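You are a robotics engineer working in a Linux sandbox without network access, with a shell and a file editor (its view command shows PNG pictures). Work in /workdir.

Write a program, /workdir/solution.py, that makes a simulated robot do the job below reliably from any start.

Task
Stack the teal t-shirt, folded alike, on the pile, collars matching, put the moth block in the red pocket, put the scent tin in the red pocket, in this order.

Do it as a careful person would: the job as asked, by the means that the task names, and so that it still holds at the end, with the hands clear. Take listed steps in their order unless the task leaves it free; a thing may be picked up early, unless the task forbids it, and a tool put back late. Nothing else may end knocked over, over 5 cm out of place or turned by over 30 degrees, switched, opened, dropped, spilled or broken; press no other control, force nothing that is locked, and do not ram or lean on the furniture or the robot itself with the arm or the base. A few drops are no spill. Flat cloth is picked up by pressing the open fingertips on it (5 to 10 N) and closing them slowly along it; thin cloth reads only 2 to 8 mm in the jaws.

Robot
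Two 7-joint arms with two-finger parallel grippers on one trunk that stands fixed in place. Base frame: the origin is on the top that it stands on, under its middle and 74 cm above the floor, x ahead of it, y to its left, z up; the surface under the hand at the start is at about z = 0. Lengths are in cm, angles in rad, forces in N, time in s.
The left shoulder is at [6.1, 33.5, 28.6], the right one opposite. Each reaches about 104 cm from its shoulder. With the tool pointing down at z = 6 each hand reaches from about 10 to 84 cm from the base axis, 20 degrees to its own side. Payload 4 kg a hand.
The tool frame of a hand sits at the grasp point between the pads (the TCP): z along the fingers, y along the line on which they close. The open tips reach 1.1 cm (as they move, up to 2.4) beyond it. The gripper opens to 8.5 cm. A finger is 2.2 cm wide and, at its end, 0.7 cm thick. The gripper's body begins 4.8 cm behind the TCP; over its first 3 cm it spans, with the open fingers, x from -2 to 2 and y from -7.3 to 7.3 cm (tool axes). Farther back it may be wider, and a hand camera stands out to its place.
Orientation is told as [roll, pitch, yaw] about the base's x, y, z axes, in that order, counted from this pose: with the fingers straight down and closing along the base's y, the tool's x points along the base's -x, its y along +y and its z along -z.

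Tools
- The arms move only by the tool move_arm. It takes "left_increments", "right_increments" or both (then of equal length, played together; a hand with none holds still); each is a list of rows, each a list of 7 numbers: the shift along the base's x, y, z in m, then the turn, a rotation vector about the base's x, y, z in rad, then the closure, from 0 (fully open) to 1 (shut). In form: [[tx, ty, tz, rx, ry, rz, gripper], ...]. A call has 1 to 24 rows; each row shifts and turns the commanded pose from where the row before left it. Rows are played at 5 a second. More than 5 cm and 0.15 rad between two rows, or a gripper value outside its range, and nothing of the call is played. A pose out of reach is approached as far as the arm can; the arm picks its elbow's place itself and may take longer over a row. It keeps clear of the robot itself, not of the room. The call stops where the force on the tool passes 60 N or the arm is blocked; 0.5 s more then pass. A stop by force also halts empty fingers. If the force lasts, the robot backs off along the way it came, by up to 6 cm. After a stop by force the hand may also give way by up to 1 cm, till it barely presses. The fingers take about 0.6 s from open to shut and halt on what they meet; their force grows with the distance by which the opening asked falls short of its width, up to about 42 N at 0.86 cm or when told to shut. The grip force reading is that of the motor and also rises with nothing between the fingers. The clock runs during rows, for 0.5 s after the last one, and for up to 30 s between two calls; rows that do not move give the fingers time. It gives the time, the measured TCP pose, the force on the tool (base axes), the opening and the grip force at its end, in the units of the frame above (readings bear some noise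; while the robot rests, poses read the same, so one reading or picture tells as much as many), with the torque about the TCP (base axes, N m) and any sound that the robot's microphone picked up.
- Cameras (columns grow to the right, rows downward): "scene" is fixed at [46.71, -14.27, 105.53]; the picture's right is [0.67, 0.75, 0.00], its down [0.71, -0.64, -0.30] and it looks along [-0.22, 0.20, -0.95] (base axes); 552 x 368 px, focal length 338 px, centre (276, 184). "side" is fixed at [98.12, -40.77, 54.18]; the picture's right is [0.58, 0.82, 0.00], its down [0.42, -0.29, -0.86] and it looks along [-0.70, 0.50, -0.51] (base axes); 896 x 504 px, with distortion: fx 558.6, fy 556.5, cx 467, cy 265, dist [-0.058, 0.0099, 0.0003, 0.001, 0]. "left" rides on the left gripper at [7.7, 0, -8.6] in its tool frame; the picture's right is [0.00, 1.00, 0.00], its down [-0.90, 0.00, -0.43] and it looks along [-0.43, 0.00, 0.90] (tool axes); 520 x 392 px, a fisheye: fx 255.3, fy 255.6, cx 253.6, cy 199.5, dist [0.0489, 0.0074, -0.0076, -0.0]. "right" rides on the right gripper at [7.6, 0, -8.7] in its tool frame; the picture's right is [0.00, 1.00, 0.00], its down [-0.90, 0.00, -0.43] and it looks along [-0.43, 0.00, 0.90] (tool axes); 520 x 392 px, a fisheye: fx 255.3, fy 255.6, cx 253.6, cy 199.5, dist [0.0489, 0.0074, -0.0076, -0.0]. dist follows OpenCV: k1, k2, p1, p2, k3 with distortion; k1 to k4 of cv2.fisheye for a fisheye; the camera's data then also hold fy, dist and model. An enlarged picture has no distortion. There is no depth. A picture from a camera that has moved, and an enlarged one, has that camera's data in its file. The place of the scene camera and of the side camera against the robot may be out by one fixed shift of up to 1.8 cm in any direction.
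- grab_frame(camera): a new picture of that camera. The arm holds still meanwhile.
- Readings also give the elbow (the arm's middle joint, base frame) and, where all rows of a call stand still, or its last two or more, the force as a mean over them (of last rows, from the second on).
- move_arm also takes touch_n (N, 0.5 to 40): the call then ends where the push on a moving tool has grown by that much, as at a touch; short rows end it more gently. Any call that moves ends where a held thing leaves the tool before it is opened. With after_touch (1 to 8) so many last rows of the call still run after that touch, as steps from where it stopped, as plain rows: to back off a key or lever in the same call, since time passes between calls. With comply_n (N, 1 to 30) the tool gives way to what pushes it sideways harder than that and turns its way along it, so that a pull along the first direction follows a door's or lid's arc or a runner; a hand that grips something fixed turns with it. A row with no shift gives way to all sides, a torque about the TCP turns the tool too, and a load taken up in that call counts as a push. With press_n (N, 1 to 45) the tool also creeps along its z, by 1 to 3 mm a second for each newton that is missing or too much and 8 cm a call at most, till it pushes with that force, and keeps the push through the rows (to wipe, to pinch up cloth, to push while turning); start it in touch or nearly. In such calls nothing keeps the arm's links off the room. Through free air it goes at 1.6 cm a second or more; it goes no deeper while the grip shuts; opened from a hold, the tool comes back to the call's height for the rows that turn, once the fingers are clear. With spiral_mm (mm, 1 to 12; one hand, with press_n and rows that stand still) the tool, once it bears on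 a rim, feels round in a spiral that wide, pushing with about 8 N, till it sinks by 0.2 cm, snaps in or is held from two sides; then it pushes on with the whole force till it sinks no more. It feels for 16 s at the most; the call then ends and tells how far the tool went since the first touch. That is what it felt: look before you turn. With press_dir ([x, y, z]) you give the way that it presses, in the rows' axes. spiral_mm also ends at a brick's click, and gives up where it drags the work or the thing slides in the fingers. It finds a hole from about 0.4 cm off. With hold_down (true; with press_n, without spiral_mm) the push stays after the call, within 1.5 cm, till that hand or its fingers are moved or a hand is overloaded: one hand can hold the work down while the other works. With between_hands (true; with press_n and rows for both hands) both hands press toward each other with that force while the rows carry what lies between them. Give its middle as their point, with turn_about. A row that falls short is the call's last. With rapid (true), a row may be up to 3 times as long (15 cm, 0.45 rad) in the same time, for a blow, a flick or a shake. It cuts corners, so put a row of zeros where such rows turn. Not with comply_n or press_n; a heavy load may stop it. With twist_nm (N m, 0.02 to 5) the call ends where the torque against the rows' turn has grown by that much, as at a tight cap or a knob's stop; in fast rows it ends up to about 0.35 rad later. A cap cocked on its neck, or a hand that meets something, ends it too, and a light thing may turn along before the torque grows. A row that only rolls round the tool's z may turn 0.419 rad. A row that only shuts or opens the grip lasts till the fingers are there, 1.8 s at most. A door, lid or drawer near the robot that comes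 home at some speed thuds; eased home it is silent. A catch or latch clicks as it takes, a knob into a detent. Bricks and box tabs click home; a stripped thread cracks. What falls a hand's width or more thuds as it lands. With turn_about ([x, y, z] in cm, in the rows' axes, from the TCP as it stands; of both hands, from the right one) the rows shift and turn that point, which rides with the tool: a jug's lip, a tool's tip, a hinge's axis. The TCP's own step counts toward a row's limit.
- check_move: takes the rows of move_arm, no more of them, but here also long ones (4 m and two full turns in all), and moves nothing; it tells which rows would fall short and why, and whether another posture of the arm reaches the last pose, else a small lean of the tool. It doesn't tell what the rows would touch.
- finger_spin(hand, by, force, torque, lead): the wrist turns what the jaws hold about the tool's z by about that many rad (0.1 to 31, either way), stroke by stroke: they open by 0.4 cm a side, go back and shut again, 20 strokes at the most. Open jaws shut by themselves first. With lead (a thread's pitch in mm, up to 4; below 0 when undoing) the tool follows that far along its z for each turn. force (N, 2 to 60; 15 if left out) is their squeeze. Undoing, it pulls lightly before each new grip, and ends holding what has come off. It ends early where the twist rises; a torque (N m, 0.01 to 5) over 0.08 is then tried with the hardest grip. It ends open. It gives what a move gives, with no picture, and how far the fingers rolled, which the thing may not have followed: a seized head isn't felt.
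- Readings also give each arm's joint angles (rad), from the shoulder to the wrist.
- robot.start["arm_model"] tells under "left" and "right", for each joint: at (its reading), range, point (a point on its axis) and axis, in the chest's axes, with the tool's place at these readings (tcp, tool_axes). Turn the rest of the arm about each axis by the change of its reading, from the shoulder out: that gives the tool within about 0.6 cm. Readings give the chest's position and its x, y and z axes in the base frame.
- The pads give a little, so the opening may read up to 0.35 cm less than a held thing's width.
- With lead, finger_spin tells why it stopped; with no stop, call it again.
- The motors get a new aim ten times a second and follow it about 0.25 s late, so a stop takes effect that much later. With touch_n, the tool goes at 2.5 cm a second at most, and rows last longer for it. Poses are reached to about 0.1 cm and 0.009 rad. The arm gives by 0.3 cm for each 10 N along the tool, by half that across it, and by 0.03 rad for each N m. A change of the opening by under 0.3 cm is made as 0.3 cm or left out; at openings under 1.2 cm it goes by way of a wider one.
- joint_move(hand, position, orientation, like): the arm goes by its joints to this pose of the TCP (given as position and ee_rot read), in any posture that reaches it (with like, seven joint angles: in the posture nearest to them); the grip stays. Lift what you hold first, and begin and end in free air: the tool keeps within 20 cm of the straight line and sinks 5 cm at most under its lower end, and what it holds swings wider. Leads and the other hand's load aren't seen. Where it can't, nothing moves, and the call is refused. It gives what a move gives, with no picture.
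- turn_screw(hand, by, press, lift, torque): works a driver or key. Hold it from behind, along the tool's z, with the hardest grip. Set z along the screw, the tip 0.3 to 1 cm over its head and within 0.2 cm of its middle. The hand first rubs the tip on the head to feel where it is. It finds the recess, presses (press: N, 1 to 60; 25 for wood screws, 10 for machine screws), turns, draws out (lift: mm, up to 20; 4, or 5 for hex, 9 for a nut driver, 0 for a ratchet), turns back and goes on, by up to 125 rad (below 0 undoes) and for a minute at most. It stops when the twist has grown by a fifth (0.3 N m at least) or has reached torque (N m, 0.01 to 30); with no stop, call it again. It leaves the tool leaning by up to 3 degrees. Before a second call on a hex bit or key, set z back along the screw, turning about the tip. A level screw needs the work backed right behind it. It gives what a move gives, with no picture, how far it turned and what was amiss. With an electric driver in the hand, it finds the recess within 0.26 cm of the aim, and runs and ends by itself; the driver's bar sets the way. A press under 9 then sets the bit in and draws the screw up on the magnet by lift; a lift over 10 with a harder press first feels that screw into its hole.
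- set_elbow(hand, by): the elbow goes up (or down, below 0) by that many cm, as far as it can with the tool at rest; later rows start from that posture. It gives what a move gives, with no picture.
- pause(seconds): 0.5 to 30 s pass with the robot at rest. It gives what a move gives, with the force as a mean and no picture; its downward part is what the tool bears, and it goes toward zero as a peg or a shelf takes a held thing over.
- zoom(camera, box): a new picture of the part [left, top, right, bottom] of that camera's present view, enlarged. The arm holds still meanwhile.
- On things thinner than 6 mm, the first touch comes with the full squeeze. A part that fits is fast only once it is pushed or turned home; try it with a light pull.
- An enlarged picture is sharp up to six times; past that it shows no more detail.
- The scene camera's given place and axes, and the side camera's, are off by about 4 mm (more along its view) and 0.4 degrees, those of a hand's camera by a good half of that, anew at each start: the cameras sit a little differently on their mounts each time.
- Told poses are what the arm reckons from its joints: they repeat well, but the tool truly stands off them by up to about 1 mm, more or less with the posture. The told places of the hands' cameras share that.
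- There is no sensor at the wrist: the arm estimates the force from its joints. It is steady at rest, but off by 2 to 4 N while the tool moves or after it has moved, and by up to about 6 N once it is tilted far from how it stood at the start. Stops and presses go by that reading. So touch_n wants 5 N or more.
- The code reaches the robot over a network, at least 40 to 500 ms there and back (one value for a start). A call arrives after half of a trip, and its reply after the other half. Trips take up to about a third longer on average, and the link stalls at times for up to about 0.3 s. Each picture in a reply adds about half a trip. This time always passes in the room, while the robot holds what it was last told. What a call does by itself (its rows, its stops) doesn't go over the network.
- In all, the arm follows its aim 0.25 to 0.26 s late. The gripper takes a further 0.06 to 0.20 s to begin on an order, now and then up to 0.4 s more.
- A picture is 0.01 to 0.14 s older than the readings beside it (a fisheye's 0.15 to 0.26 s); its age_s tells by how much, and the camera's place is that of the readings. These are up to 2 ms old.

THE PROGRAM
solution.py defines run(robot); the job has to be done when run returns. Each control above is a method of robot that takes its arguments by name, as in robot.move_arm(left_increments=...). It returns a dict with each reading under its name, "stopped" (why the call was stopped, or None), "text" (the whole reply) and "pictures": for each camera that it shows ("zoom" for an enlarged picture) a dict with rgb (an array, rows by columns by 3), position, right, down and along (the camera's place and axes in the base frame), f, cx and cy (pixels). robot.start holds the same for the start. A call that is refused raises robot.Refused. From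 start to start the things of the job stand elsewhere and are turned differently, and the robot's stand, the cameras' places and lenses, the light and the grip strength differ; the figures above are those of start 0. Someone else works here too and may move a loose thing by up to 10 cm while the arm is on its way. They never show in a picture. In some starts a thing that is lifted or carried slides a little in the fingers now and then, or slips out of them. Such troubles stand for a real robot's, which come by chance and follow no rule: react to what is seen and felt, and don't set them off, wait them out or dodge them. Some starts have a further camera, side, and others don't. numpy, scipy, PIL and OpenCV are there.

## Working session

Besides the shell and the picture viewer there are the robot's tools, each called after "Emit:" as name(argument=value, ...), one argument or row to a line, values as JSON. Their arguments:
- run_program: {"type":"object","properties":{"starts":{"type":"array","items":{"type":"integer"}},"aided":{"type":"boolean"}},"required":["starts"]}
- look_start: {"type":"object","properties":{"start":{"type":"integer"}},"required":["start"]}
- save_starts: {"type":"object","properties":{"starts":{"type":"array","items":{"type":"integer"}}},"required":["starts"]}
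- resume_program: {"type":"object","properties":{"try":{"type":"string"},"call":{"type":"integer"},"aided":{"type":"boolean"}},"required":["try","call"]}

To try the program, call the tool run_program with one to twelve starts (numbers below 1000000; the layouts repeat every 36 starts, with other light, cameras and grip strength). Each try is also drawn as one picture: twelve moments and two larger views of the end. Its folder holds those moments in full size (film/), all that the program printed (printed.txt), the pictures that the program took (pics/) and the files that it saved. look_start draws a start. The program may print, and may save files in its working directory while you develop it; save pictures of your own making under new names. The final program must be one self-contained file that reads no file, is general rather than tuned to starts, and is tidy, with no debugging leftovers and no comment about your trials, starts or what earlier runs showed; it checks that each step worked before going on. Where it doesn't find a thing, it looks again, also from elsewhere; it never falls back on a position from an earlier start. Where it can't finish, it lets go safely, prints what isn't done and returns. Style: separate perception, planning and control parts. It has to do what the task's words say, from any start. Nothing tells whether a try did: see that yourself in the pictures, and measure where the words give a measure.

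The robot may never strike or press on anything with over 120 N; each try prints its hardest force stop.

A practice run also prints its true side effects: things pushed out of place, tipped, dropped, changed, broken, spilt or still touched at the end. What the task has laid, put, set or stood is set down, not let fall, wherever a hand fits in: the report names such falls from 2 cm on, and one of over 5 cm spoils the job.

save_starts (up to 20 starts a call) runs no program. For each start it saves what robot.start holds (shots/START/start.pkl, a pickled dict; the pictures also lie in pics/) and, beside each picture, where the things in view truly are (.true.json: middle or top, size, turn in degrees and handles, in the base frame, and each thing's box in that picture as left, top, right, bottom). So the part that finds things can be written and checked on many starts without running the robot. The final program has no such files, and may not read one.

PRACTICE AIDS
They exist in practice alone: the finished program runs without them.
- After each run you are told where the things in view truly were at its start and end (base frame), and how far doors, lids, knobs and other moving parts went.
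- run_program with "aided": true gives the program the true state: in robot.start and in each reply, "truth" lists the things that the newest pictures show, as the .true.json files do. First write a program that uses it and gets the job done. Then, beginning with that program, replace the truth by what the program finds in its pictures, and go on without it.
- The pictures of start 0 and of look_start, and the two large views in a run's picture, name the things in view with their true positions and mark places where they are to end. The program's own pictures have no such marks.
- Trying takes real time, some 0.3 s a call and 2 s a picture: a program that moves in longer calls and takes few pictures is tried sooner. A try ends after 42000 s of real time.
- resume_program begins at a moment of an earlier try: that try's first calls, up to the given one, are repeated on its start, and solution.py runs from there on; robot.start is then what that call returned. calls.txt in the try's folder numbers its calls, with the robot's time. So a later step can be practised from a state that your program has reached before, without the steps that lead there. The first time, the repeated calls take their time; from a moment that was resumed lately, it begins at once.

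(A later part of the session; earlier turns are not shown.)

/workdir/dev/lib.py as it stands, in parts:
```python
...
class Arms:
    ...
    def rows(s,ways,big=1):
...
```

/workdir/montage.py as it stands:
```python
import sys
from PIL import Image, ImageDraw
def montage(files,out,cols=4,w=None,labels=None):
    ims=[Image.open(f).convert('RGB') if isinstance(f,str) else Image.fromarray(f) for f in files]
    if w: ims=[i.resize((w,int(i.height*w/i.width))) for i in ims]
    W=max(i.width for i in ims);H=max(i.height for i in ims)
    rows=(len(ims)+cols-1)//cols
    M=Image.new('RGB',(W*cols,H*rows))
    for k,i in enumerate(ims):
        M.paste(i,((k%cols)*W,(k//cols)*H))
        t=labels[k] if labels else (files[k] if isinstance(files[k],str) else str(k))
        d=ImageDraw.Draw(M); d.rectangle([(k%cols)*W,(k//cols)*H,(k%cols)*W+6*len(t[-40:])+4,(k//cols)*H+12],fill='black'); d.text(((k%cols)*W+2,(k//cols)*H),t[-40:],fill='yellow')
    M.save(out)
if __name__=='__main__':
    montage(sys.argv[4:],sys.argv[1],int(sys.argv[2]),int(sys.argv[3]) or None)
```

View /workdir/tmp/m1.png

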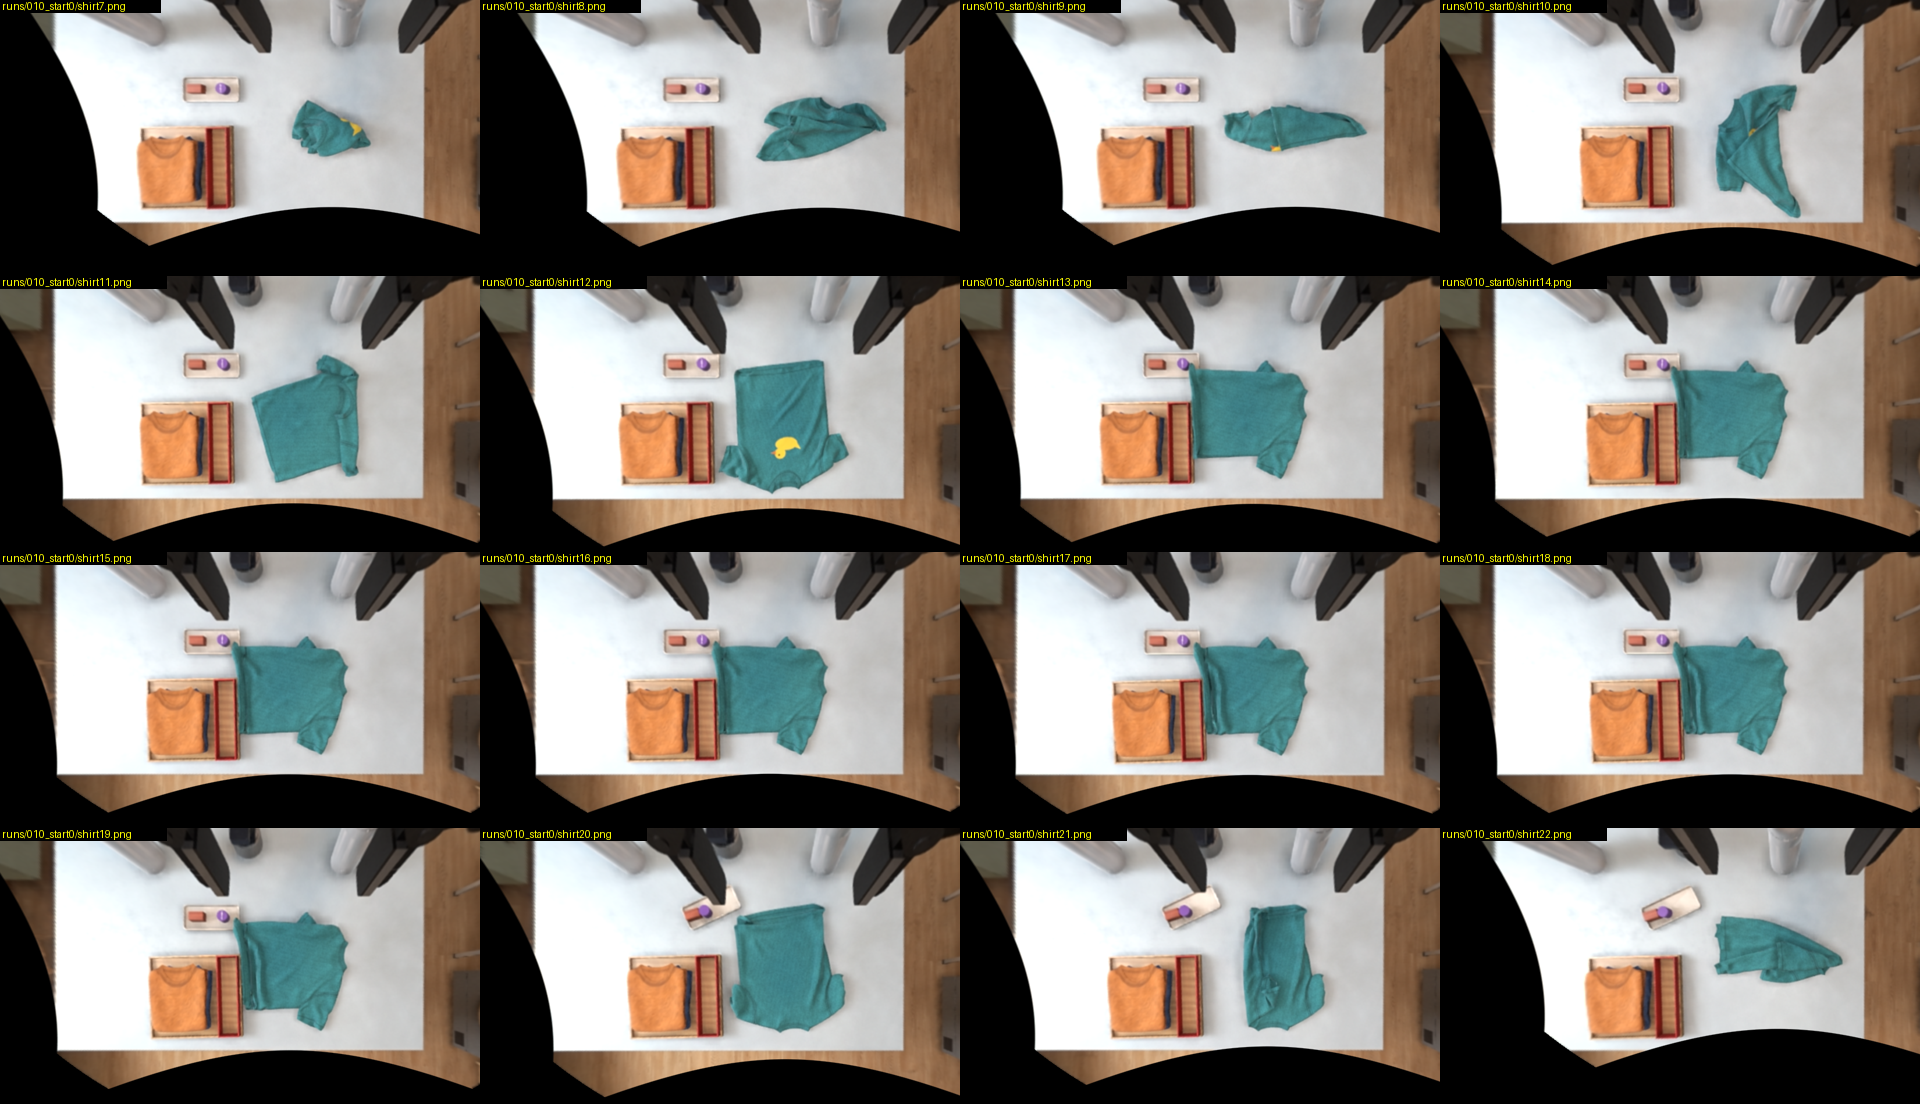

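```bash
cd /workdir; cat > dev/seq.py <<'E'
import sys,glob,cv2,numpy as np
run=sys.argv[1]; k0,k1=int(sys.argv[2]),int(sys.argv[3]); rows=[]
for s in sys.argv[4:]:
    row=[]
    for k in range(k0,k1+1):
        im=cv2.imread(f'/workdir/runs/{run}_start{s}/shirt{k}.png')
        im=np.zeros((400,420,3),np.uint8) if im is None else im[25:425,330:750][::-1,::-1].copy()
        im=cv2.resize(im,(196,187),interpolation=cv2.INTER_AREA); cv2.putText(im,f'{s}:{k}',(2,12),0,.45,(0,0,255),1); row.append(im)
    rows.append(np.hstack(row))
cv2.imwrite('/workdir/tmp/m2.png',np.vstack(rows))
E
python3 dev/seq.py 010 7 16 2 3 4 7 9 13 14 16 17 19
```

```text
[ WARN:0@0.473] global loadsave.cpp:275 findDecoder imread_('/workdir/runs/010_start7/shirt16.png'): can't open/read file: check file path/integrity
[ WARN:0@0.687] global loadsave.cpp:275 findDecoder imread_('/workdir/runs/010_start13/shirt16.png'): can't open/read file: check file path/integrity
[ WARN:0@0.894] global loadsave.cpp:275 findDecoder imread_('/workdir/runs/010_start16/shirt16.png'): can't open/read file: check file path/integrity
[ WARN:0@1.000] global loadsave.cpp:275 findDecoder imread_('/workdir/runs/010_start17/shirt16.png'): can't open/read file: check file path/integrity
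```

View /workdir/tmp/m2.png

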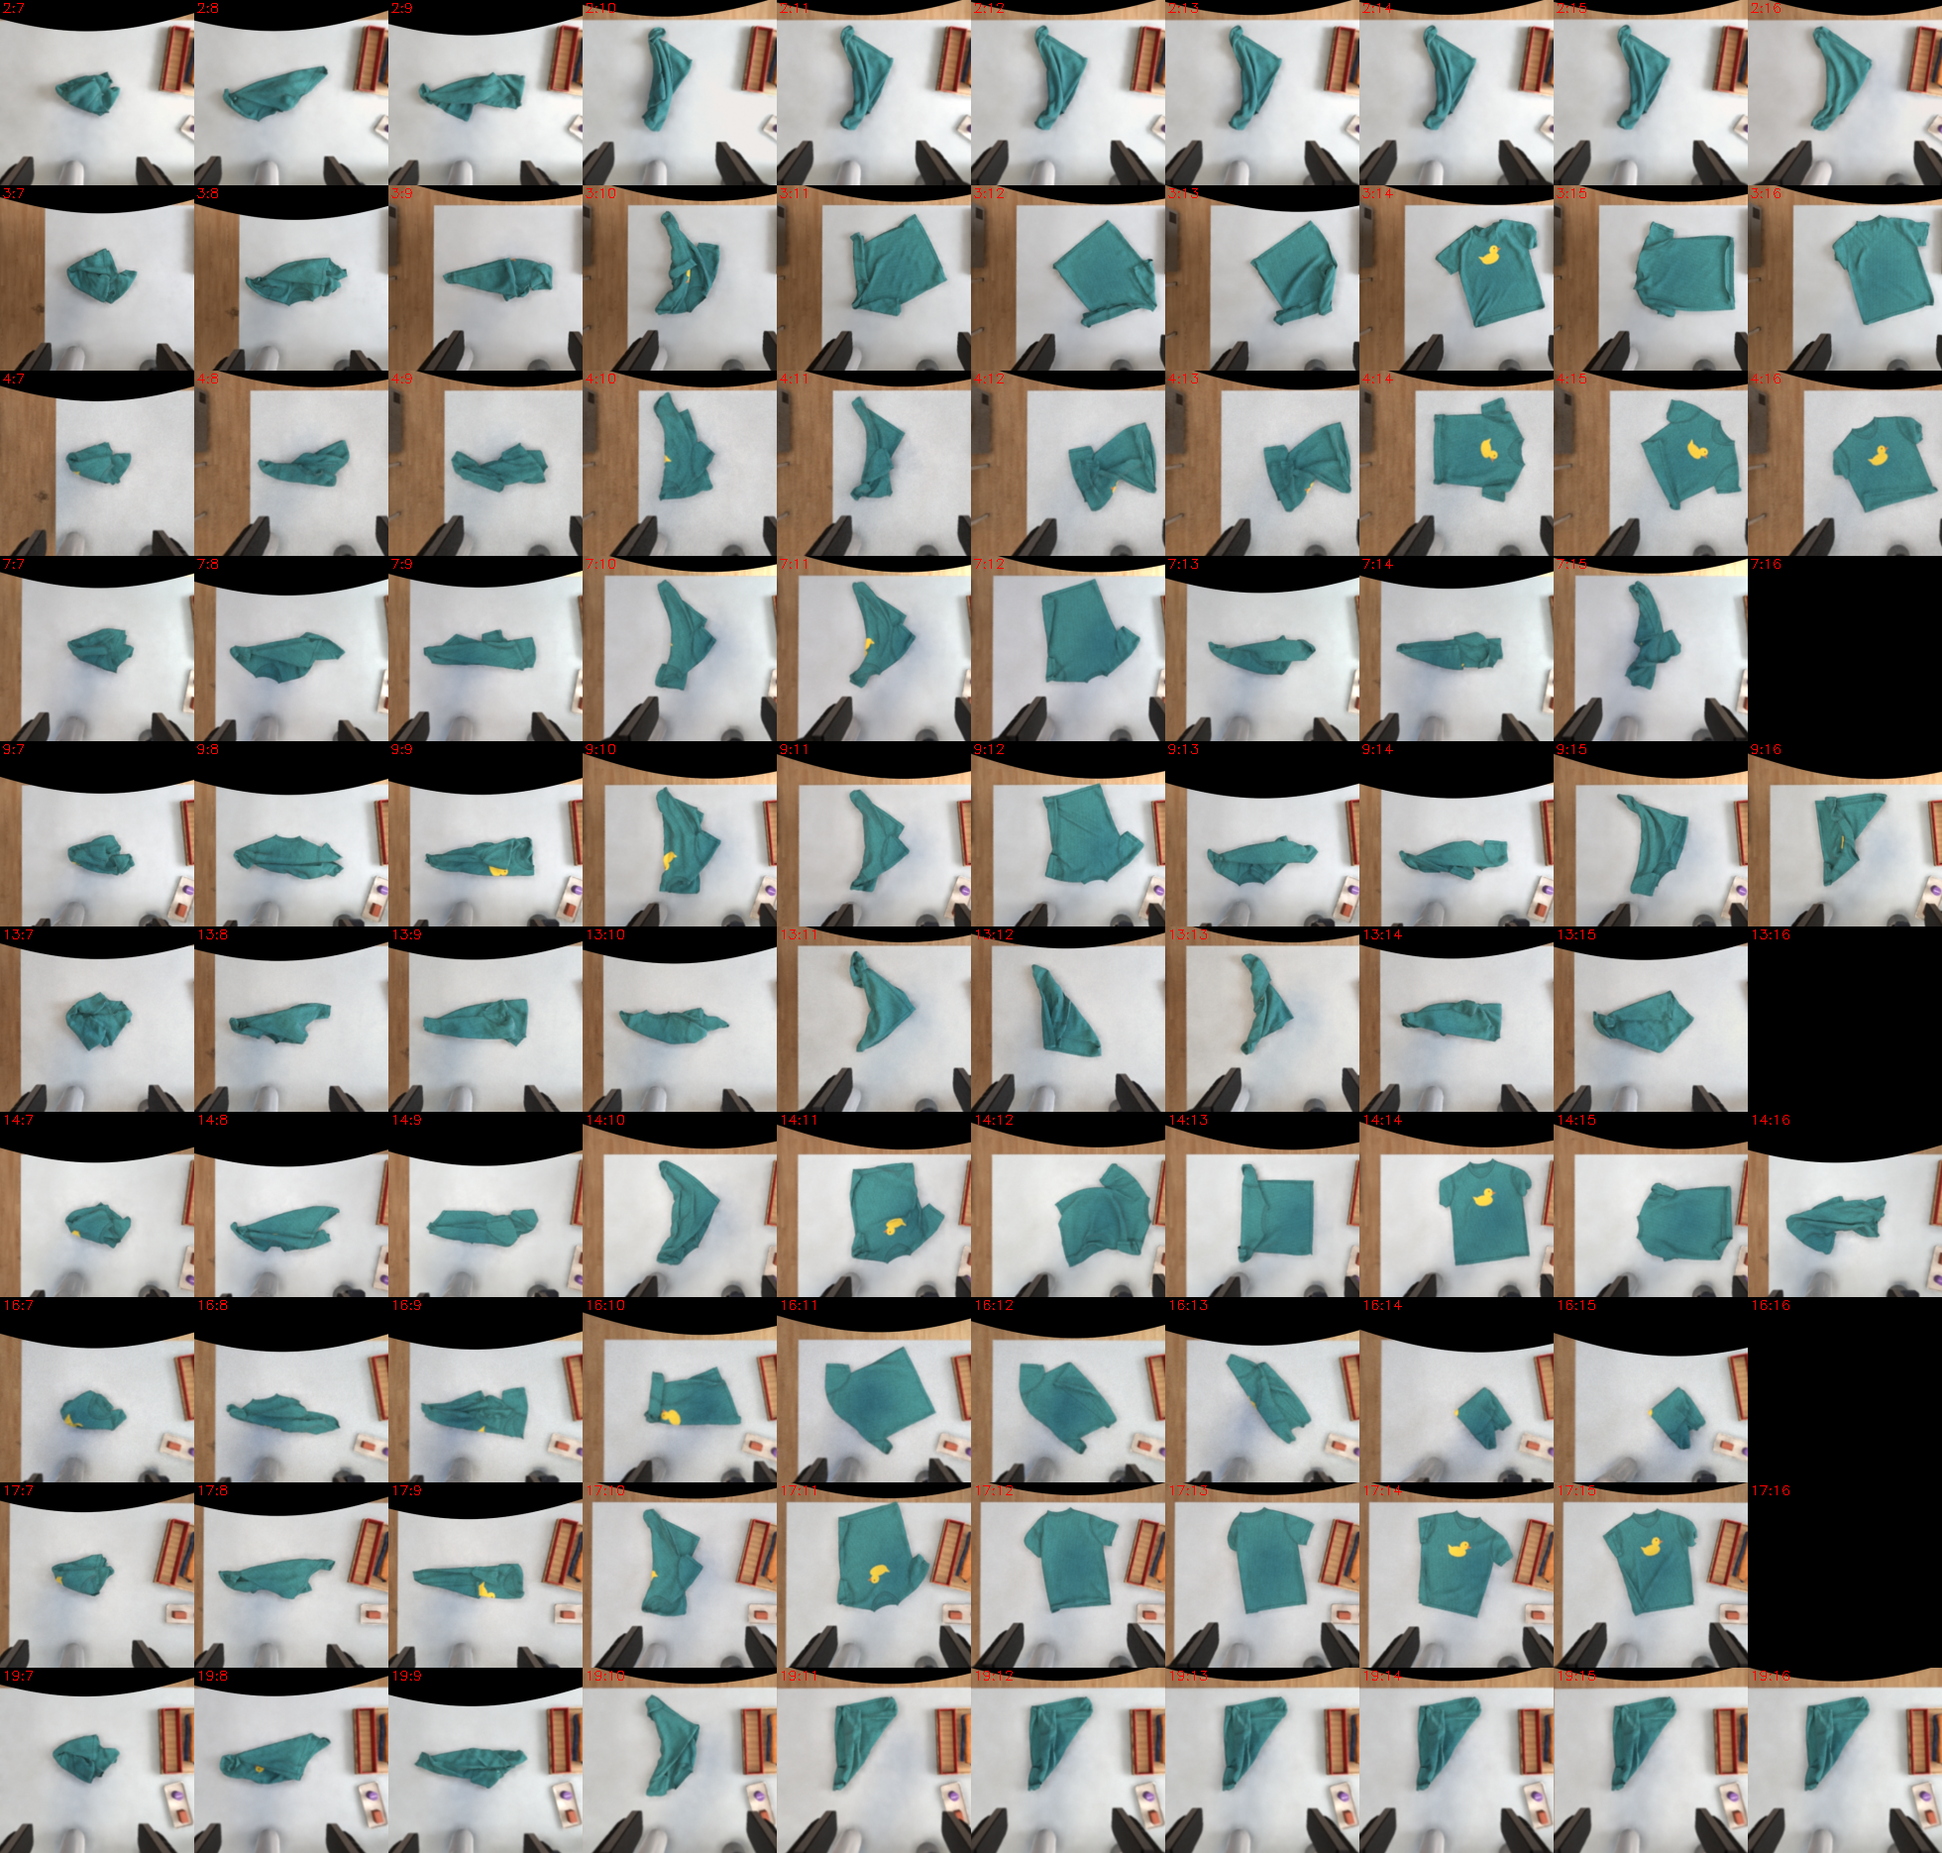

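```bash
cd /workdir; python3 montage.py tmp/m1.png 4 440 $(for s in 3 14 0 4 13 9 19 16 5 2 17 7; do echo runs/010_start$s/packet_zoom.png; done); for s in 9 16 14 13 0; do echo == $s; grep -E "^PACKET Fr|<double|^    !|SITE" runs/010_start$s/log.txt | grep -v "look<\|swing<" | sed 's/np.float64//g' | cut -c1-270 | head -10; done
```

```text
== 9
SITE [19.  6.] 0.5 far 62 left 56
PACKET Frame(origin=array([17.84060908,  6.38354464]), yaw=(0.4986475946899813), length=(42.591912558415544), width=(16.10545878427986))
#69 [2148s] _zoom<_hook<double zoom real 2 {'camera': 'left', 'box': [137, 0, 397, 242]} {'teal t-shirt': {'centre': [38.2, 17.3, 0.9], 'corners': [[14.9, 12.8, 1.3], [22.8, -1.5, 1.1], [58.4, 18.7, 0.7], [51.1, 33.8, 0.4]], 'top_z': 4.8, 'own_corners': [[19.8, 4.2, 1.0
#72 [2192s] take_cloth<double<fold_and_stack move_arm real 6 sim 1.8   | l [50.8 32.1 8.4] w 4.21 g 0.0 F [0.9 0.9 0.1] q [0.1 0.6 0.1 1.8 -0.1 0.7 -2.7] | r [56.9 19.3 8.4] w 4.21 g 0.0 F [0.7 -0.8 1.2] q [0.9 1.2 0.4 0.6 -0.4 1.3 -2.3]
#75 [2208s] pinch<take_cloth<double move_arm real 11 sim 2.0   | l [50.8 32.1 3.5] w 4.21 g 0.1 F [1.3 0.0 -0.6] q [0.1 0.7 0.1 1.8 -0.1 0.6 -2.7] | r [57.1 19.5 4.1] w 4.21 g 0.0 F [-0.4 1.0 5.5] q [0.9 1.3 0.4 0.6 -0.4 1.3 -2.3]
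#76 [2359s] pinch<take_cloth<double move_arm real 150 sim 3.0   | l [50.3 30.5 2.8] w 0.32 g 35.6 F [3.3 3.5 7.3] q [0.1 0.7 0.1 1.9 -0.1 0.6 -2.7] | r [55.2 19.6 3.0] w 0.22 g 35.6 F [-0.2 2.0 4.9] q [0.9 1.2 0.4 0.7 -0.4 1.2 -2.3]
#77 [2437s] carry<double<fold_and_stack move_arm real 78 sim 1.6   | l [47.8 30.0 8.0] w 0.32 g 35.6 F [1.2 1.0 -0.8] q [-0.2 0.6 -0.2 2.0 -0.1 0.5 -2.3] | r [53.9 18.0 8.2] w 0.22 g 35.7 F [1.1 1.6 1.2] q [0.8 1.1 0.3 0.8 -0.5 1.2 -2.0]
#78 [2685s] carry<double<fold_and_stack move_arm real 248 sim 5.0   | l [13.5 9.5 3.7] w 0.32 g 35.4 F [2.8 0.3 1.7] q [1.2 0.5 -0.0 2.5 0.1 0.2 -2.9] | r [21.8 -1.4 3.7] w 0.14 g 35.4 F [-1.5 1.8 3.2] q [1.2 0.6 0.1 2.2 -0.1 0.4 -1.3]
#79 [2752s] release<double<fold_and_stack move_arm real 67 sim 2.1   | l [8.0 9.8 10.7] w 4.97 g 0.1 F [1.5 -1.1 -1.1] q [1.6 0.2 0.1 2.4 -0.1 0.5 -2.8] | r [19.6 -6.4 10.8] w 5.04 g 0.2 F [-0.6 1.6 0.5] q [1.2 0.3 0.2 2.3 -0.1 0.6 -1.3]
PACKET Frame(origin=array([16.00271159,  2.35872721]), yaw=(0.7204361024864943), length=(21.11285466255515), width=(17.948427299893588))
== 16
SITE [21.  7.] 0.7 far 61 left 56
PACKET Frame(origin=array([19.4267421 ,  7.24169279]), yaw=(0.6773108984147798), length=(42.253602184651), width=(15.226857173069995))
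#69 [2046s] _zoom<_hook<double zoom real 2 {'camera': 'left', 'box': [140, 0, 400, 241]} {'teal t-shirt': {'centre': [37.2, 21.0, 0.8], 'corners': [[14.8, 12.3, 0.7], [24.9, 0.3, 0.5], [56.7, 28.1, 0.8], [49.7, 39.2, 0.2]], 'top_z': 3.6, 'own_corners': [[22.8, 4.5, 2.1]
#72 [2084s] take_cloth<double<fold_and_stack move_arm real 5 sim 2.2   | l [49.3 37.1 8.4] w 4.24 g 0.1 F [0.6 0.0 1.4] q [-0.0 0.6 0.1 1.9 -0.1 0.7 -2.7] | r [55.2 27.4 8.4] w 4.36 g 0.2 F [-0.5 1.3 2.9] q [0.8 1.2 0.2 0.5 -0.5 1.2 -2.1]
#75 [2100s] pinch<take_cloth<double move_arm real 12 sim 1.7   | l [49.2 37.1 3.5] w 4.24 g 0.0 F [1.3 -0.2 2.6] q [-0.0 0.7 0.1 1.9 -0.1 0.6 -2.7] | r [55.0 27.4 3.6] w 4.36 g 0.1 F [0.9 -0.9 1.5] q [0.8 1.3 0.2 0.5 -0.5 1.2 -2.1]
#76 [2157s] pinch<take_cloth<double move_arm real 57 sim 2.5   | l [48.8 35.4 2.8] w 0.0 g 4.6 F [1.5 -0.3 4.3] q [-0.0 0.7 0.1 1.9 -0.1 0.5 -2.7] | r [53.3 27.5 3.1] w 0.28 g 13.5 F [2.2 -0.1 5.5] q [0.8 1.2 0.1 0.6 -0.5 1.1 -2.1]
#77 [2201s] pinch<take_cloth<double move_arm real 43 sim 1.6   | l [49.1 36.6 6.4] w 4.16 g 0.1 F [1.5 -1.1 1.8] q [-0.0 0.6 0.1 1.9 -0.1 0.6 -2.7]
#78 [2231s] pinch<take_cloth<double move_arm real 31 sim 0.9   | l [49.1 36.6 3.5] w 4.16 g 0.1 F [1.3 0.2 2.3] q [-0.0 0.7 0.1 1.9 -0.1 0.6 -2.7]
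#79 [2368s] pinch<take_cloth<double move_arm real 136 sim 2.5   | l [48.7 34.9 2.7] w 0.2 g 2.5 F [-1.0 0.8 4.3] q [0.0 0.7 0.1 1.9 -0.1 0.5 -2.7]
#80 [2457s] carry<double<fold_and_stack move_arm real 90 sim 2.2   | l [46.5 34.0 8.2] w 0.2 g 2.2 F [0.2 -0.8 2.3] q [-0.3 0.5 -0.1 2.1 -0.2 0.5 -2.3] | r [52.1 25.9 7.7] w 0.28 g 13.0 F [1.4 -0.6 2.0] q [0.8 1.2 0.1 0.7 -0.5 1.2 -1.9]
== 14
SITE [16.  7.] 0.1 far 62 left 56
PACKET Frame(origin=array([14.44943473,  6.60945979]), yaw=(0.1472334123025032), length=(42.790507978617974), width=(15.81264493751678))
#69 [2125s] _zoom<_hook<double zoom real 1 {'camera': 'left', 'box': [146, 0, 406, 251]} {'teal t-shirt': {'centre': [37.0, 10.2, 0.9], 'corners': [[13.4, 13.6, 0.8], [15.8, -0.6, 1.3], [57.5, 5.2, 0.6], [55.1, 20.6, 0.9]], 'top_z': 5.3, 'own_corners': [[15.4, 5.9, 1.1]
#72 [2173s] take_cloth<double<fold_and_stack move_arm real 6 sim 2.0   | l [54.9 18.7 8.5] w 4.25 g 0.1 F [-0.4 1.7 -0.1] q [0.3 0.7 0.0 1.6 -0.0 0.8 -2.6] | r [56.2 6.3 8.4] w 4.25 g 0.0 F [0.7 -0.8 1.6] q [0.9 1.0 0.6 1.0 -0.6 1.2 -2.4]
#75 [2192s] pinch<take_cloth<double move_arm real 15 sim 1.5   | l [54.9 18.7 3.5] w 4.25 g 0.0 F [-0.8 0.1 -0.5] q [0.3 0.8 0.0 1.6 -0.0 0.7 -2.5] | r [56.1 6.4 3.5] w 4.25 g 0.1 F [-1.0 -1.4 1.7] q [0.9 1.1 0.6 1.1 -0.6 1.2 -2.4]
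#76 [2281s] pinch<take_cloth<double move_arm real 89 sim 2.3   | l [53.8 17.5 2.7] w 0.31 g 21.7 F [1.6 2.0 5.7] q [0.3 0.8 0.1 1.7 -0.1 0.7 -2.6] | r [54.6 7.3 2.8] w 0.28 g 31.1 F [1.9 -0.5 5.2] q [1.0 1.1 0.6 1.1 -0.6 1.1 -2.4]
    ! the right wrist leant on something, up to 4 N
#77 [2355s] carry<double<fold_and_stack move_arm real 74 sim 1.2   | l [51.4 17.8 8.0] w 0.31 g 21.5 F [0.9 -0.5 -1.0] q [0.1 0.7 -0.2 1.8 -0.1 0.7 -2.2] | r [52.6 6.2 8.0] w 0.28 g 31.7 F [-0.8 0.4 0.9] q [0.9 0.9 0.5 1.3 -0.7 1.0 -2.1]
#78 [2626s] carry<double<fold_and_stack move_arm real 271 sim 5.4   | l [11.6 12.6 3.8] w 0.31 g 21.6 F [0.0 -1.3 0.1] q [1.1 0.5 -0.2 2.5 0.3 0.3 -2.8] | r [13.5 0.8 3.8] w 0.28 g 30.5 F [-1.1 -1.5 0.3] q [1.4 0.6 0.0 2.2 -0.0 0.4 -2.1]
#79 [2701s] release<double<fold_and_stack move_arm real 75 sim 2.2   | l [6.6 15.1 10.8] w 4.96 g 0.0 F [-1.2 -0.9 -2.3] q [1.3 0.2 -0.2 2.5 0.0 0.6 -2.7] | r [9.4 -3.0 10.8] w 5.05 g 0.1 F [-1.3 -0.6 1.9] q [1.5 0.3 0.0 2.3 -0.0 0.6 -2.2]
== 13
SITE [24. -1.] 0.3 far 72 left 56
PACKET Frame(origin=array([23.21155423,  0.25355535]), yaw=(0.29302177760715775), length=(42.277970201702736), width=(15.689300863331965))
#70 [2185s] _zoom<_hook<double zoom real 3 {'camera': 'left', 'box': [144, 0, 404, 246]} {'teal t-shirt': {'centre': [44.7, 6.6, 0.8], 'corners': [[20.7, 6.9, 0.7], [26.0, -8.4, 1.3], [65.0, 4.5, 1.0], [60.2, 19.7, 1.8]], 'top_z': 4.3, 'own_corners': [[24.1, -2.3, 2.1],
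#73 [2234s] take_cloth<double<fold_and_stack move_arm real 6 sim 2.2   | l [60.4 18.3 8.4] w 4.22 g 0.0 F [0.9 -0.9 0.0] q [0.3 0.8 0.0 1.4 -0.0 1.0 -2.7] | r [64.2 5.9 8.4] w 4.22 g 0.1 F [1.4 -1.4 -1.2] q [0.7 1.2 0.5 0.6 -0.5 1.4 -2.3]
#76 [2260s] pinch<take_cloth<double move_arm real 18 sim 2.6   | l [60.5 18.2 3.5] w 4.22 g 0.0 F [1.5 -1.1 1.5] q [0.3 0.9 0.1 1.4 -0.1 0.8 -2.7] | r [64.1 5.8 3.6] w 4.22 g 0.1 F [0.0 -0.3 2.2] q [0.7 1.2 0.5 0.6 -0.5 1.3 -2.3]
#77 [2399s] pinch<take_cloth<double move_arm real 139 sim 2.7   | l [59.6 16.9 2.8] w 0.33 g 28.9 F [1.6 1.3 5.7] q [0.3 0.9 0.1 1.4 -0.1 0.8 -2.7] | r [62.4 6.3 2.7] w 0.18 g 32.6 F [2.5 -0.8 4.0] q [0.7 1.2 0.5 0.7 -0.5 1.3 -2.3]
#78 [2478s] carry<double<fold_and_stack move_arm real 79 sim 1.4   | l [57.2 16.9 8.1] w 0.33 g 29.1 F [0.9 -0.4 -0.6] q [0.1 0.7 -0.1 1.6 -0.1 0.7 -2.4] | r [60.7 5.0 8.1] w 0.18 g 32.4 F [-0.8 0.4 0.7] q [0.7 1.0 0.4 0.9 -0.5 1.2 -2.0]
#79 [2696s] carry<double<fold_and_stack move_arm real 218 sim 4.4   | l [19.6 4.8 3.8] w 0.33 g 29.4 F [1.3 -1.1 1.6] q [1.1 0.5 -0.0 2.3 0.1 0.3 -2.5] | r [24.4 -7.4 3.8] w 0.18 g 32.4 F [0.3 2.0 3.5] q [1.1 0.5 0.2 2.3 -0.3 0.3 -1.3]
#80 [2773s] release<double<fold_and_stack move_arm real 77 sim 2.4   | l [14.2 6.3 10.8] w 5.03 g 0.1 F [0.7 -0.3 -0.8] q [1.2 0.3 -0.0 2.3 0.0 0.5 -2.6] | r [21.0 -11.8 10.8] w 5.03 g 0.1 F [0.5 0.1 -0.9] q [1.2 0.3 0.3 2.4 -0.1 0.5 -1.4]
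PACKET Frame(origin=array([20.19620721, -1.80910312]), yaw=(0.3716031349563642), length=(21.37564318172727), width=(16.97286995978736))
== 0
SITE [26. 18.] 0.1 far 71 left 61
PACKET Frame(origin=array([24.64595245, 17.51564892]), yaw=(0.14992733206103193), length=(42.548075477991176), width=(15.669630900460554))
#73 [2099s] _zoom<_hook<double zoom real 1 {'camera': 'left', 'box': [150, 0, 410, 251]} {'teal t-shirt': {'centre': [46.8, 21.1, 0.8], 'corners': [[24.1, 26.3, 1.2], [25.0, 10.9, 1.5], [67.4, 16.7, 0.4], [65.0, 31.3, 0.6]], 'top_z': 4.1, 'own_corners': [[25.2, 15.4, 1.
#76 [2137s] take_cloth<double<fold_and_stack move_arm real 3 sim 1.1   | l [64.5 29.5 8.3] w 4.25 g 0.0 F [0.1 0.0 -0.2] q [0.3 0.9 0.4 1.3 -0.4 1.1 -2.1] | r [66.5 17.2 8.4] w 4.22 g 0.0 F [0.7 0.2 0.3] q [0.8 1.2 0.5 0.6 -0.7 1.2 -2.5]
#79 [2168s] pinch<take_cloth<double move_arm real 26 sim 2.0   | l [64.4 29.5 3.6] w 4.25 g 0.0 F [-0.8 0.0 -0.8] q [0.3 0.9 0.4 1.3 -0.4 0.9 -2.1] | r [66.4 17.0 3.3] w 4.22 g 0.2 F [0.8 -0.8 -0.2] q [0.8 1.3 0.5 0.6 -0.7 1.1 -2.5]
#80 [2241s] pinch<take_cloth<double move_arm real 74 sim 2.3   | l [63.4 28.4 2.8] w 0.37 g 28.4 F [0.8 1.0 6.2] q [0.3 0.9 0.4 1.4 -0.4 0.9 -2.1] | r [65.2 18.2 3.0] w 0.3 g 41.6 F [1.2 -1.3 5.8] q [0.8 1.3 0.5 0.6 -0.7 1.1 -2.5]
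#81 [2305s] carry<double<fold_and_stack move_arm real 64 sim 1.0   | l [61.1 28.7 7.8] w 0.37 g 28.0 F [-0.6 0.8 -1.1] q [0.1 0.8 0.3 1.5 -0.5 0.9 -1.8] | r [63.0 17.2 7.5] w 0.3 g 42.0 F [-0.2 -0.1 -1.2] q [0.7 1.2 0.4 0.8 -0.7 1.1 -2.2]
#82 [2567s] carry<double<fold_and_stack move_arm real 262 sim 4.9   | l [22.3 23.4 3.9] w 0.37 g 27.8 F [0.4 0.3 -0.3] q [0.6 0.5 0.1 2.5 -0.1 0.4 -1.5] | r [22.7 11.9 4.1] w 0.3 g 41.7 F [-0.3 0.7 -0.5] q [1.4 0.7 0.3 1.7 -0.3 0.7 -1.8]
#83 [2667s] release<double<fold_and_stack move_arm real 100 sim 2.0   | l [17.6 25.7 10.7] w 5.0 g 0.0 F [-0.3 2.0 -2.1] q [0.6 0.3 0.1 2.5 -0.0 0.7 -1.6] | r [18.7 8.1 11.1] w 5.03 g 0.1 F [0.0 0.4 -0.6] q [1.5 0.5 0.4 1.9 -0.3 0.8 -1.9]
PACKET Frame(origin=array([19.6339268 , 17.30434621]), yaw=(0.1191400703446388), length=(22.642658493374164), width=(17.514351788955437))
```

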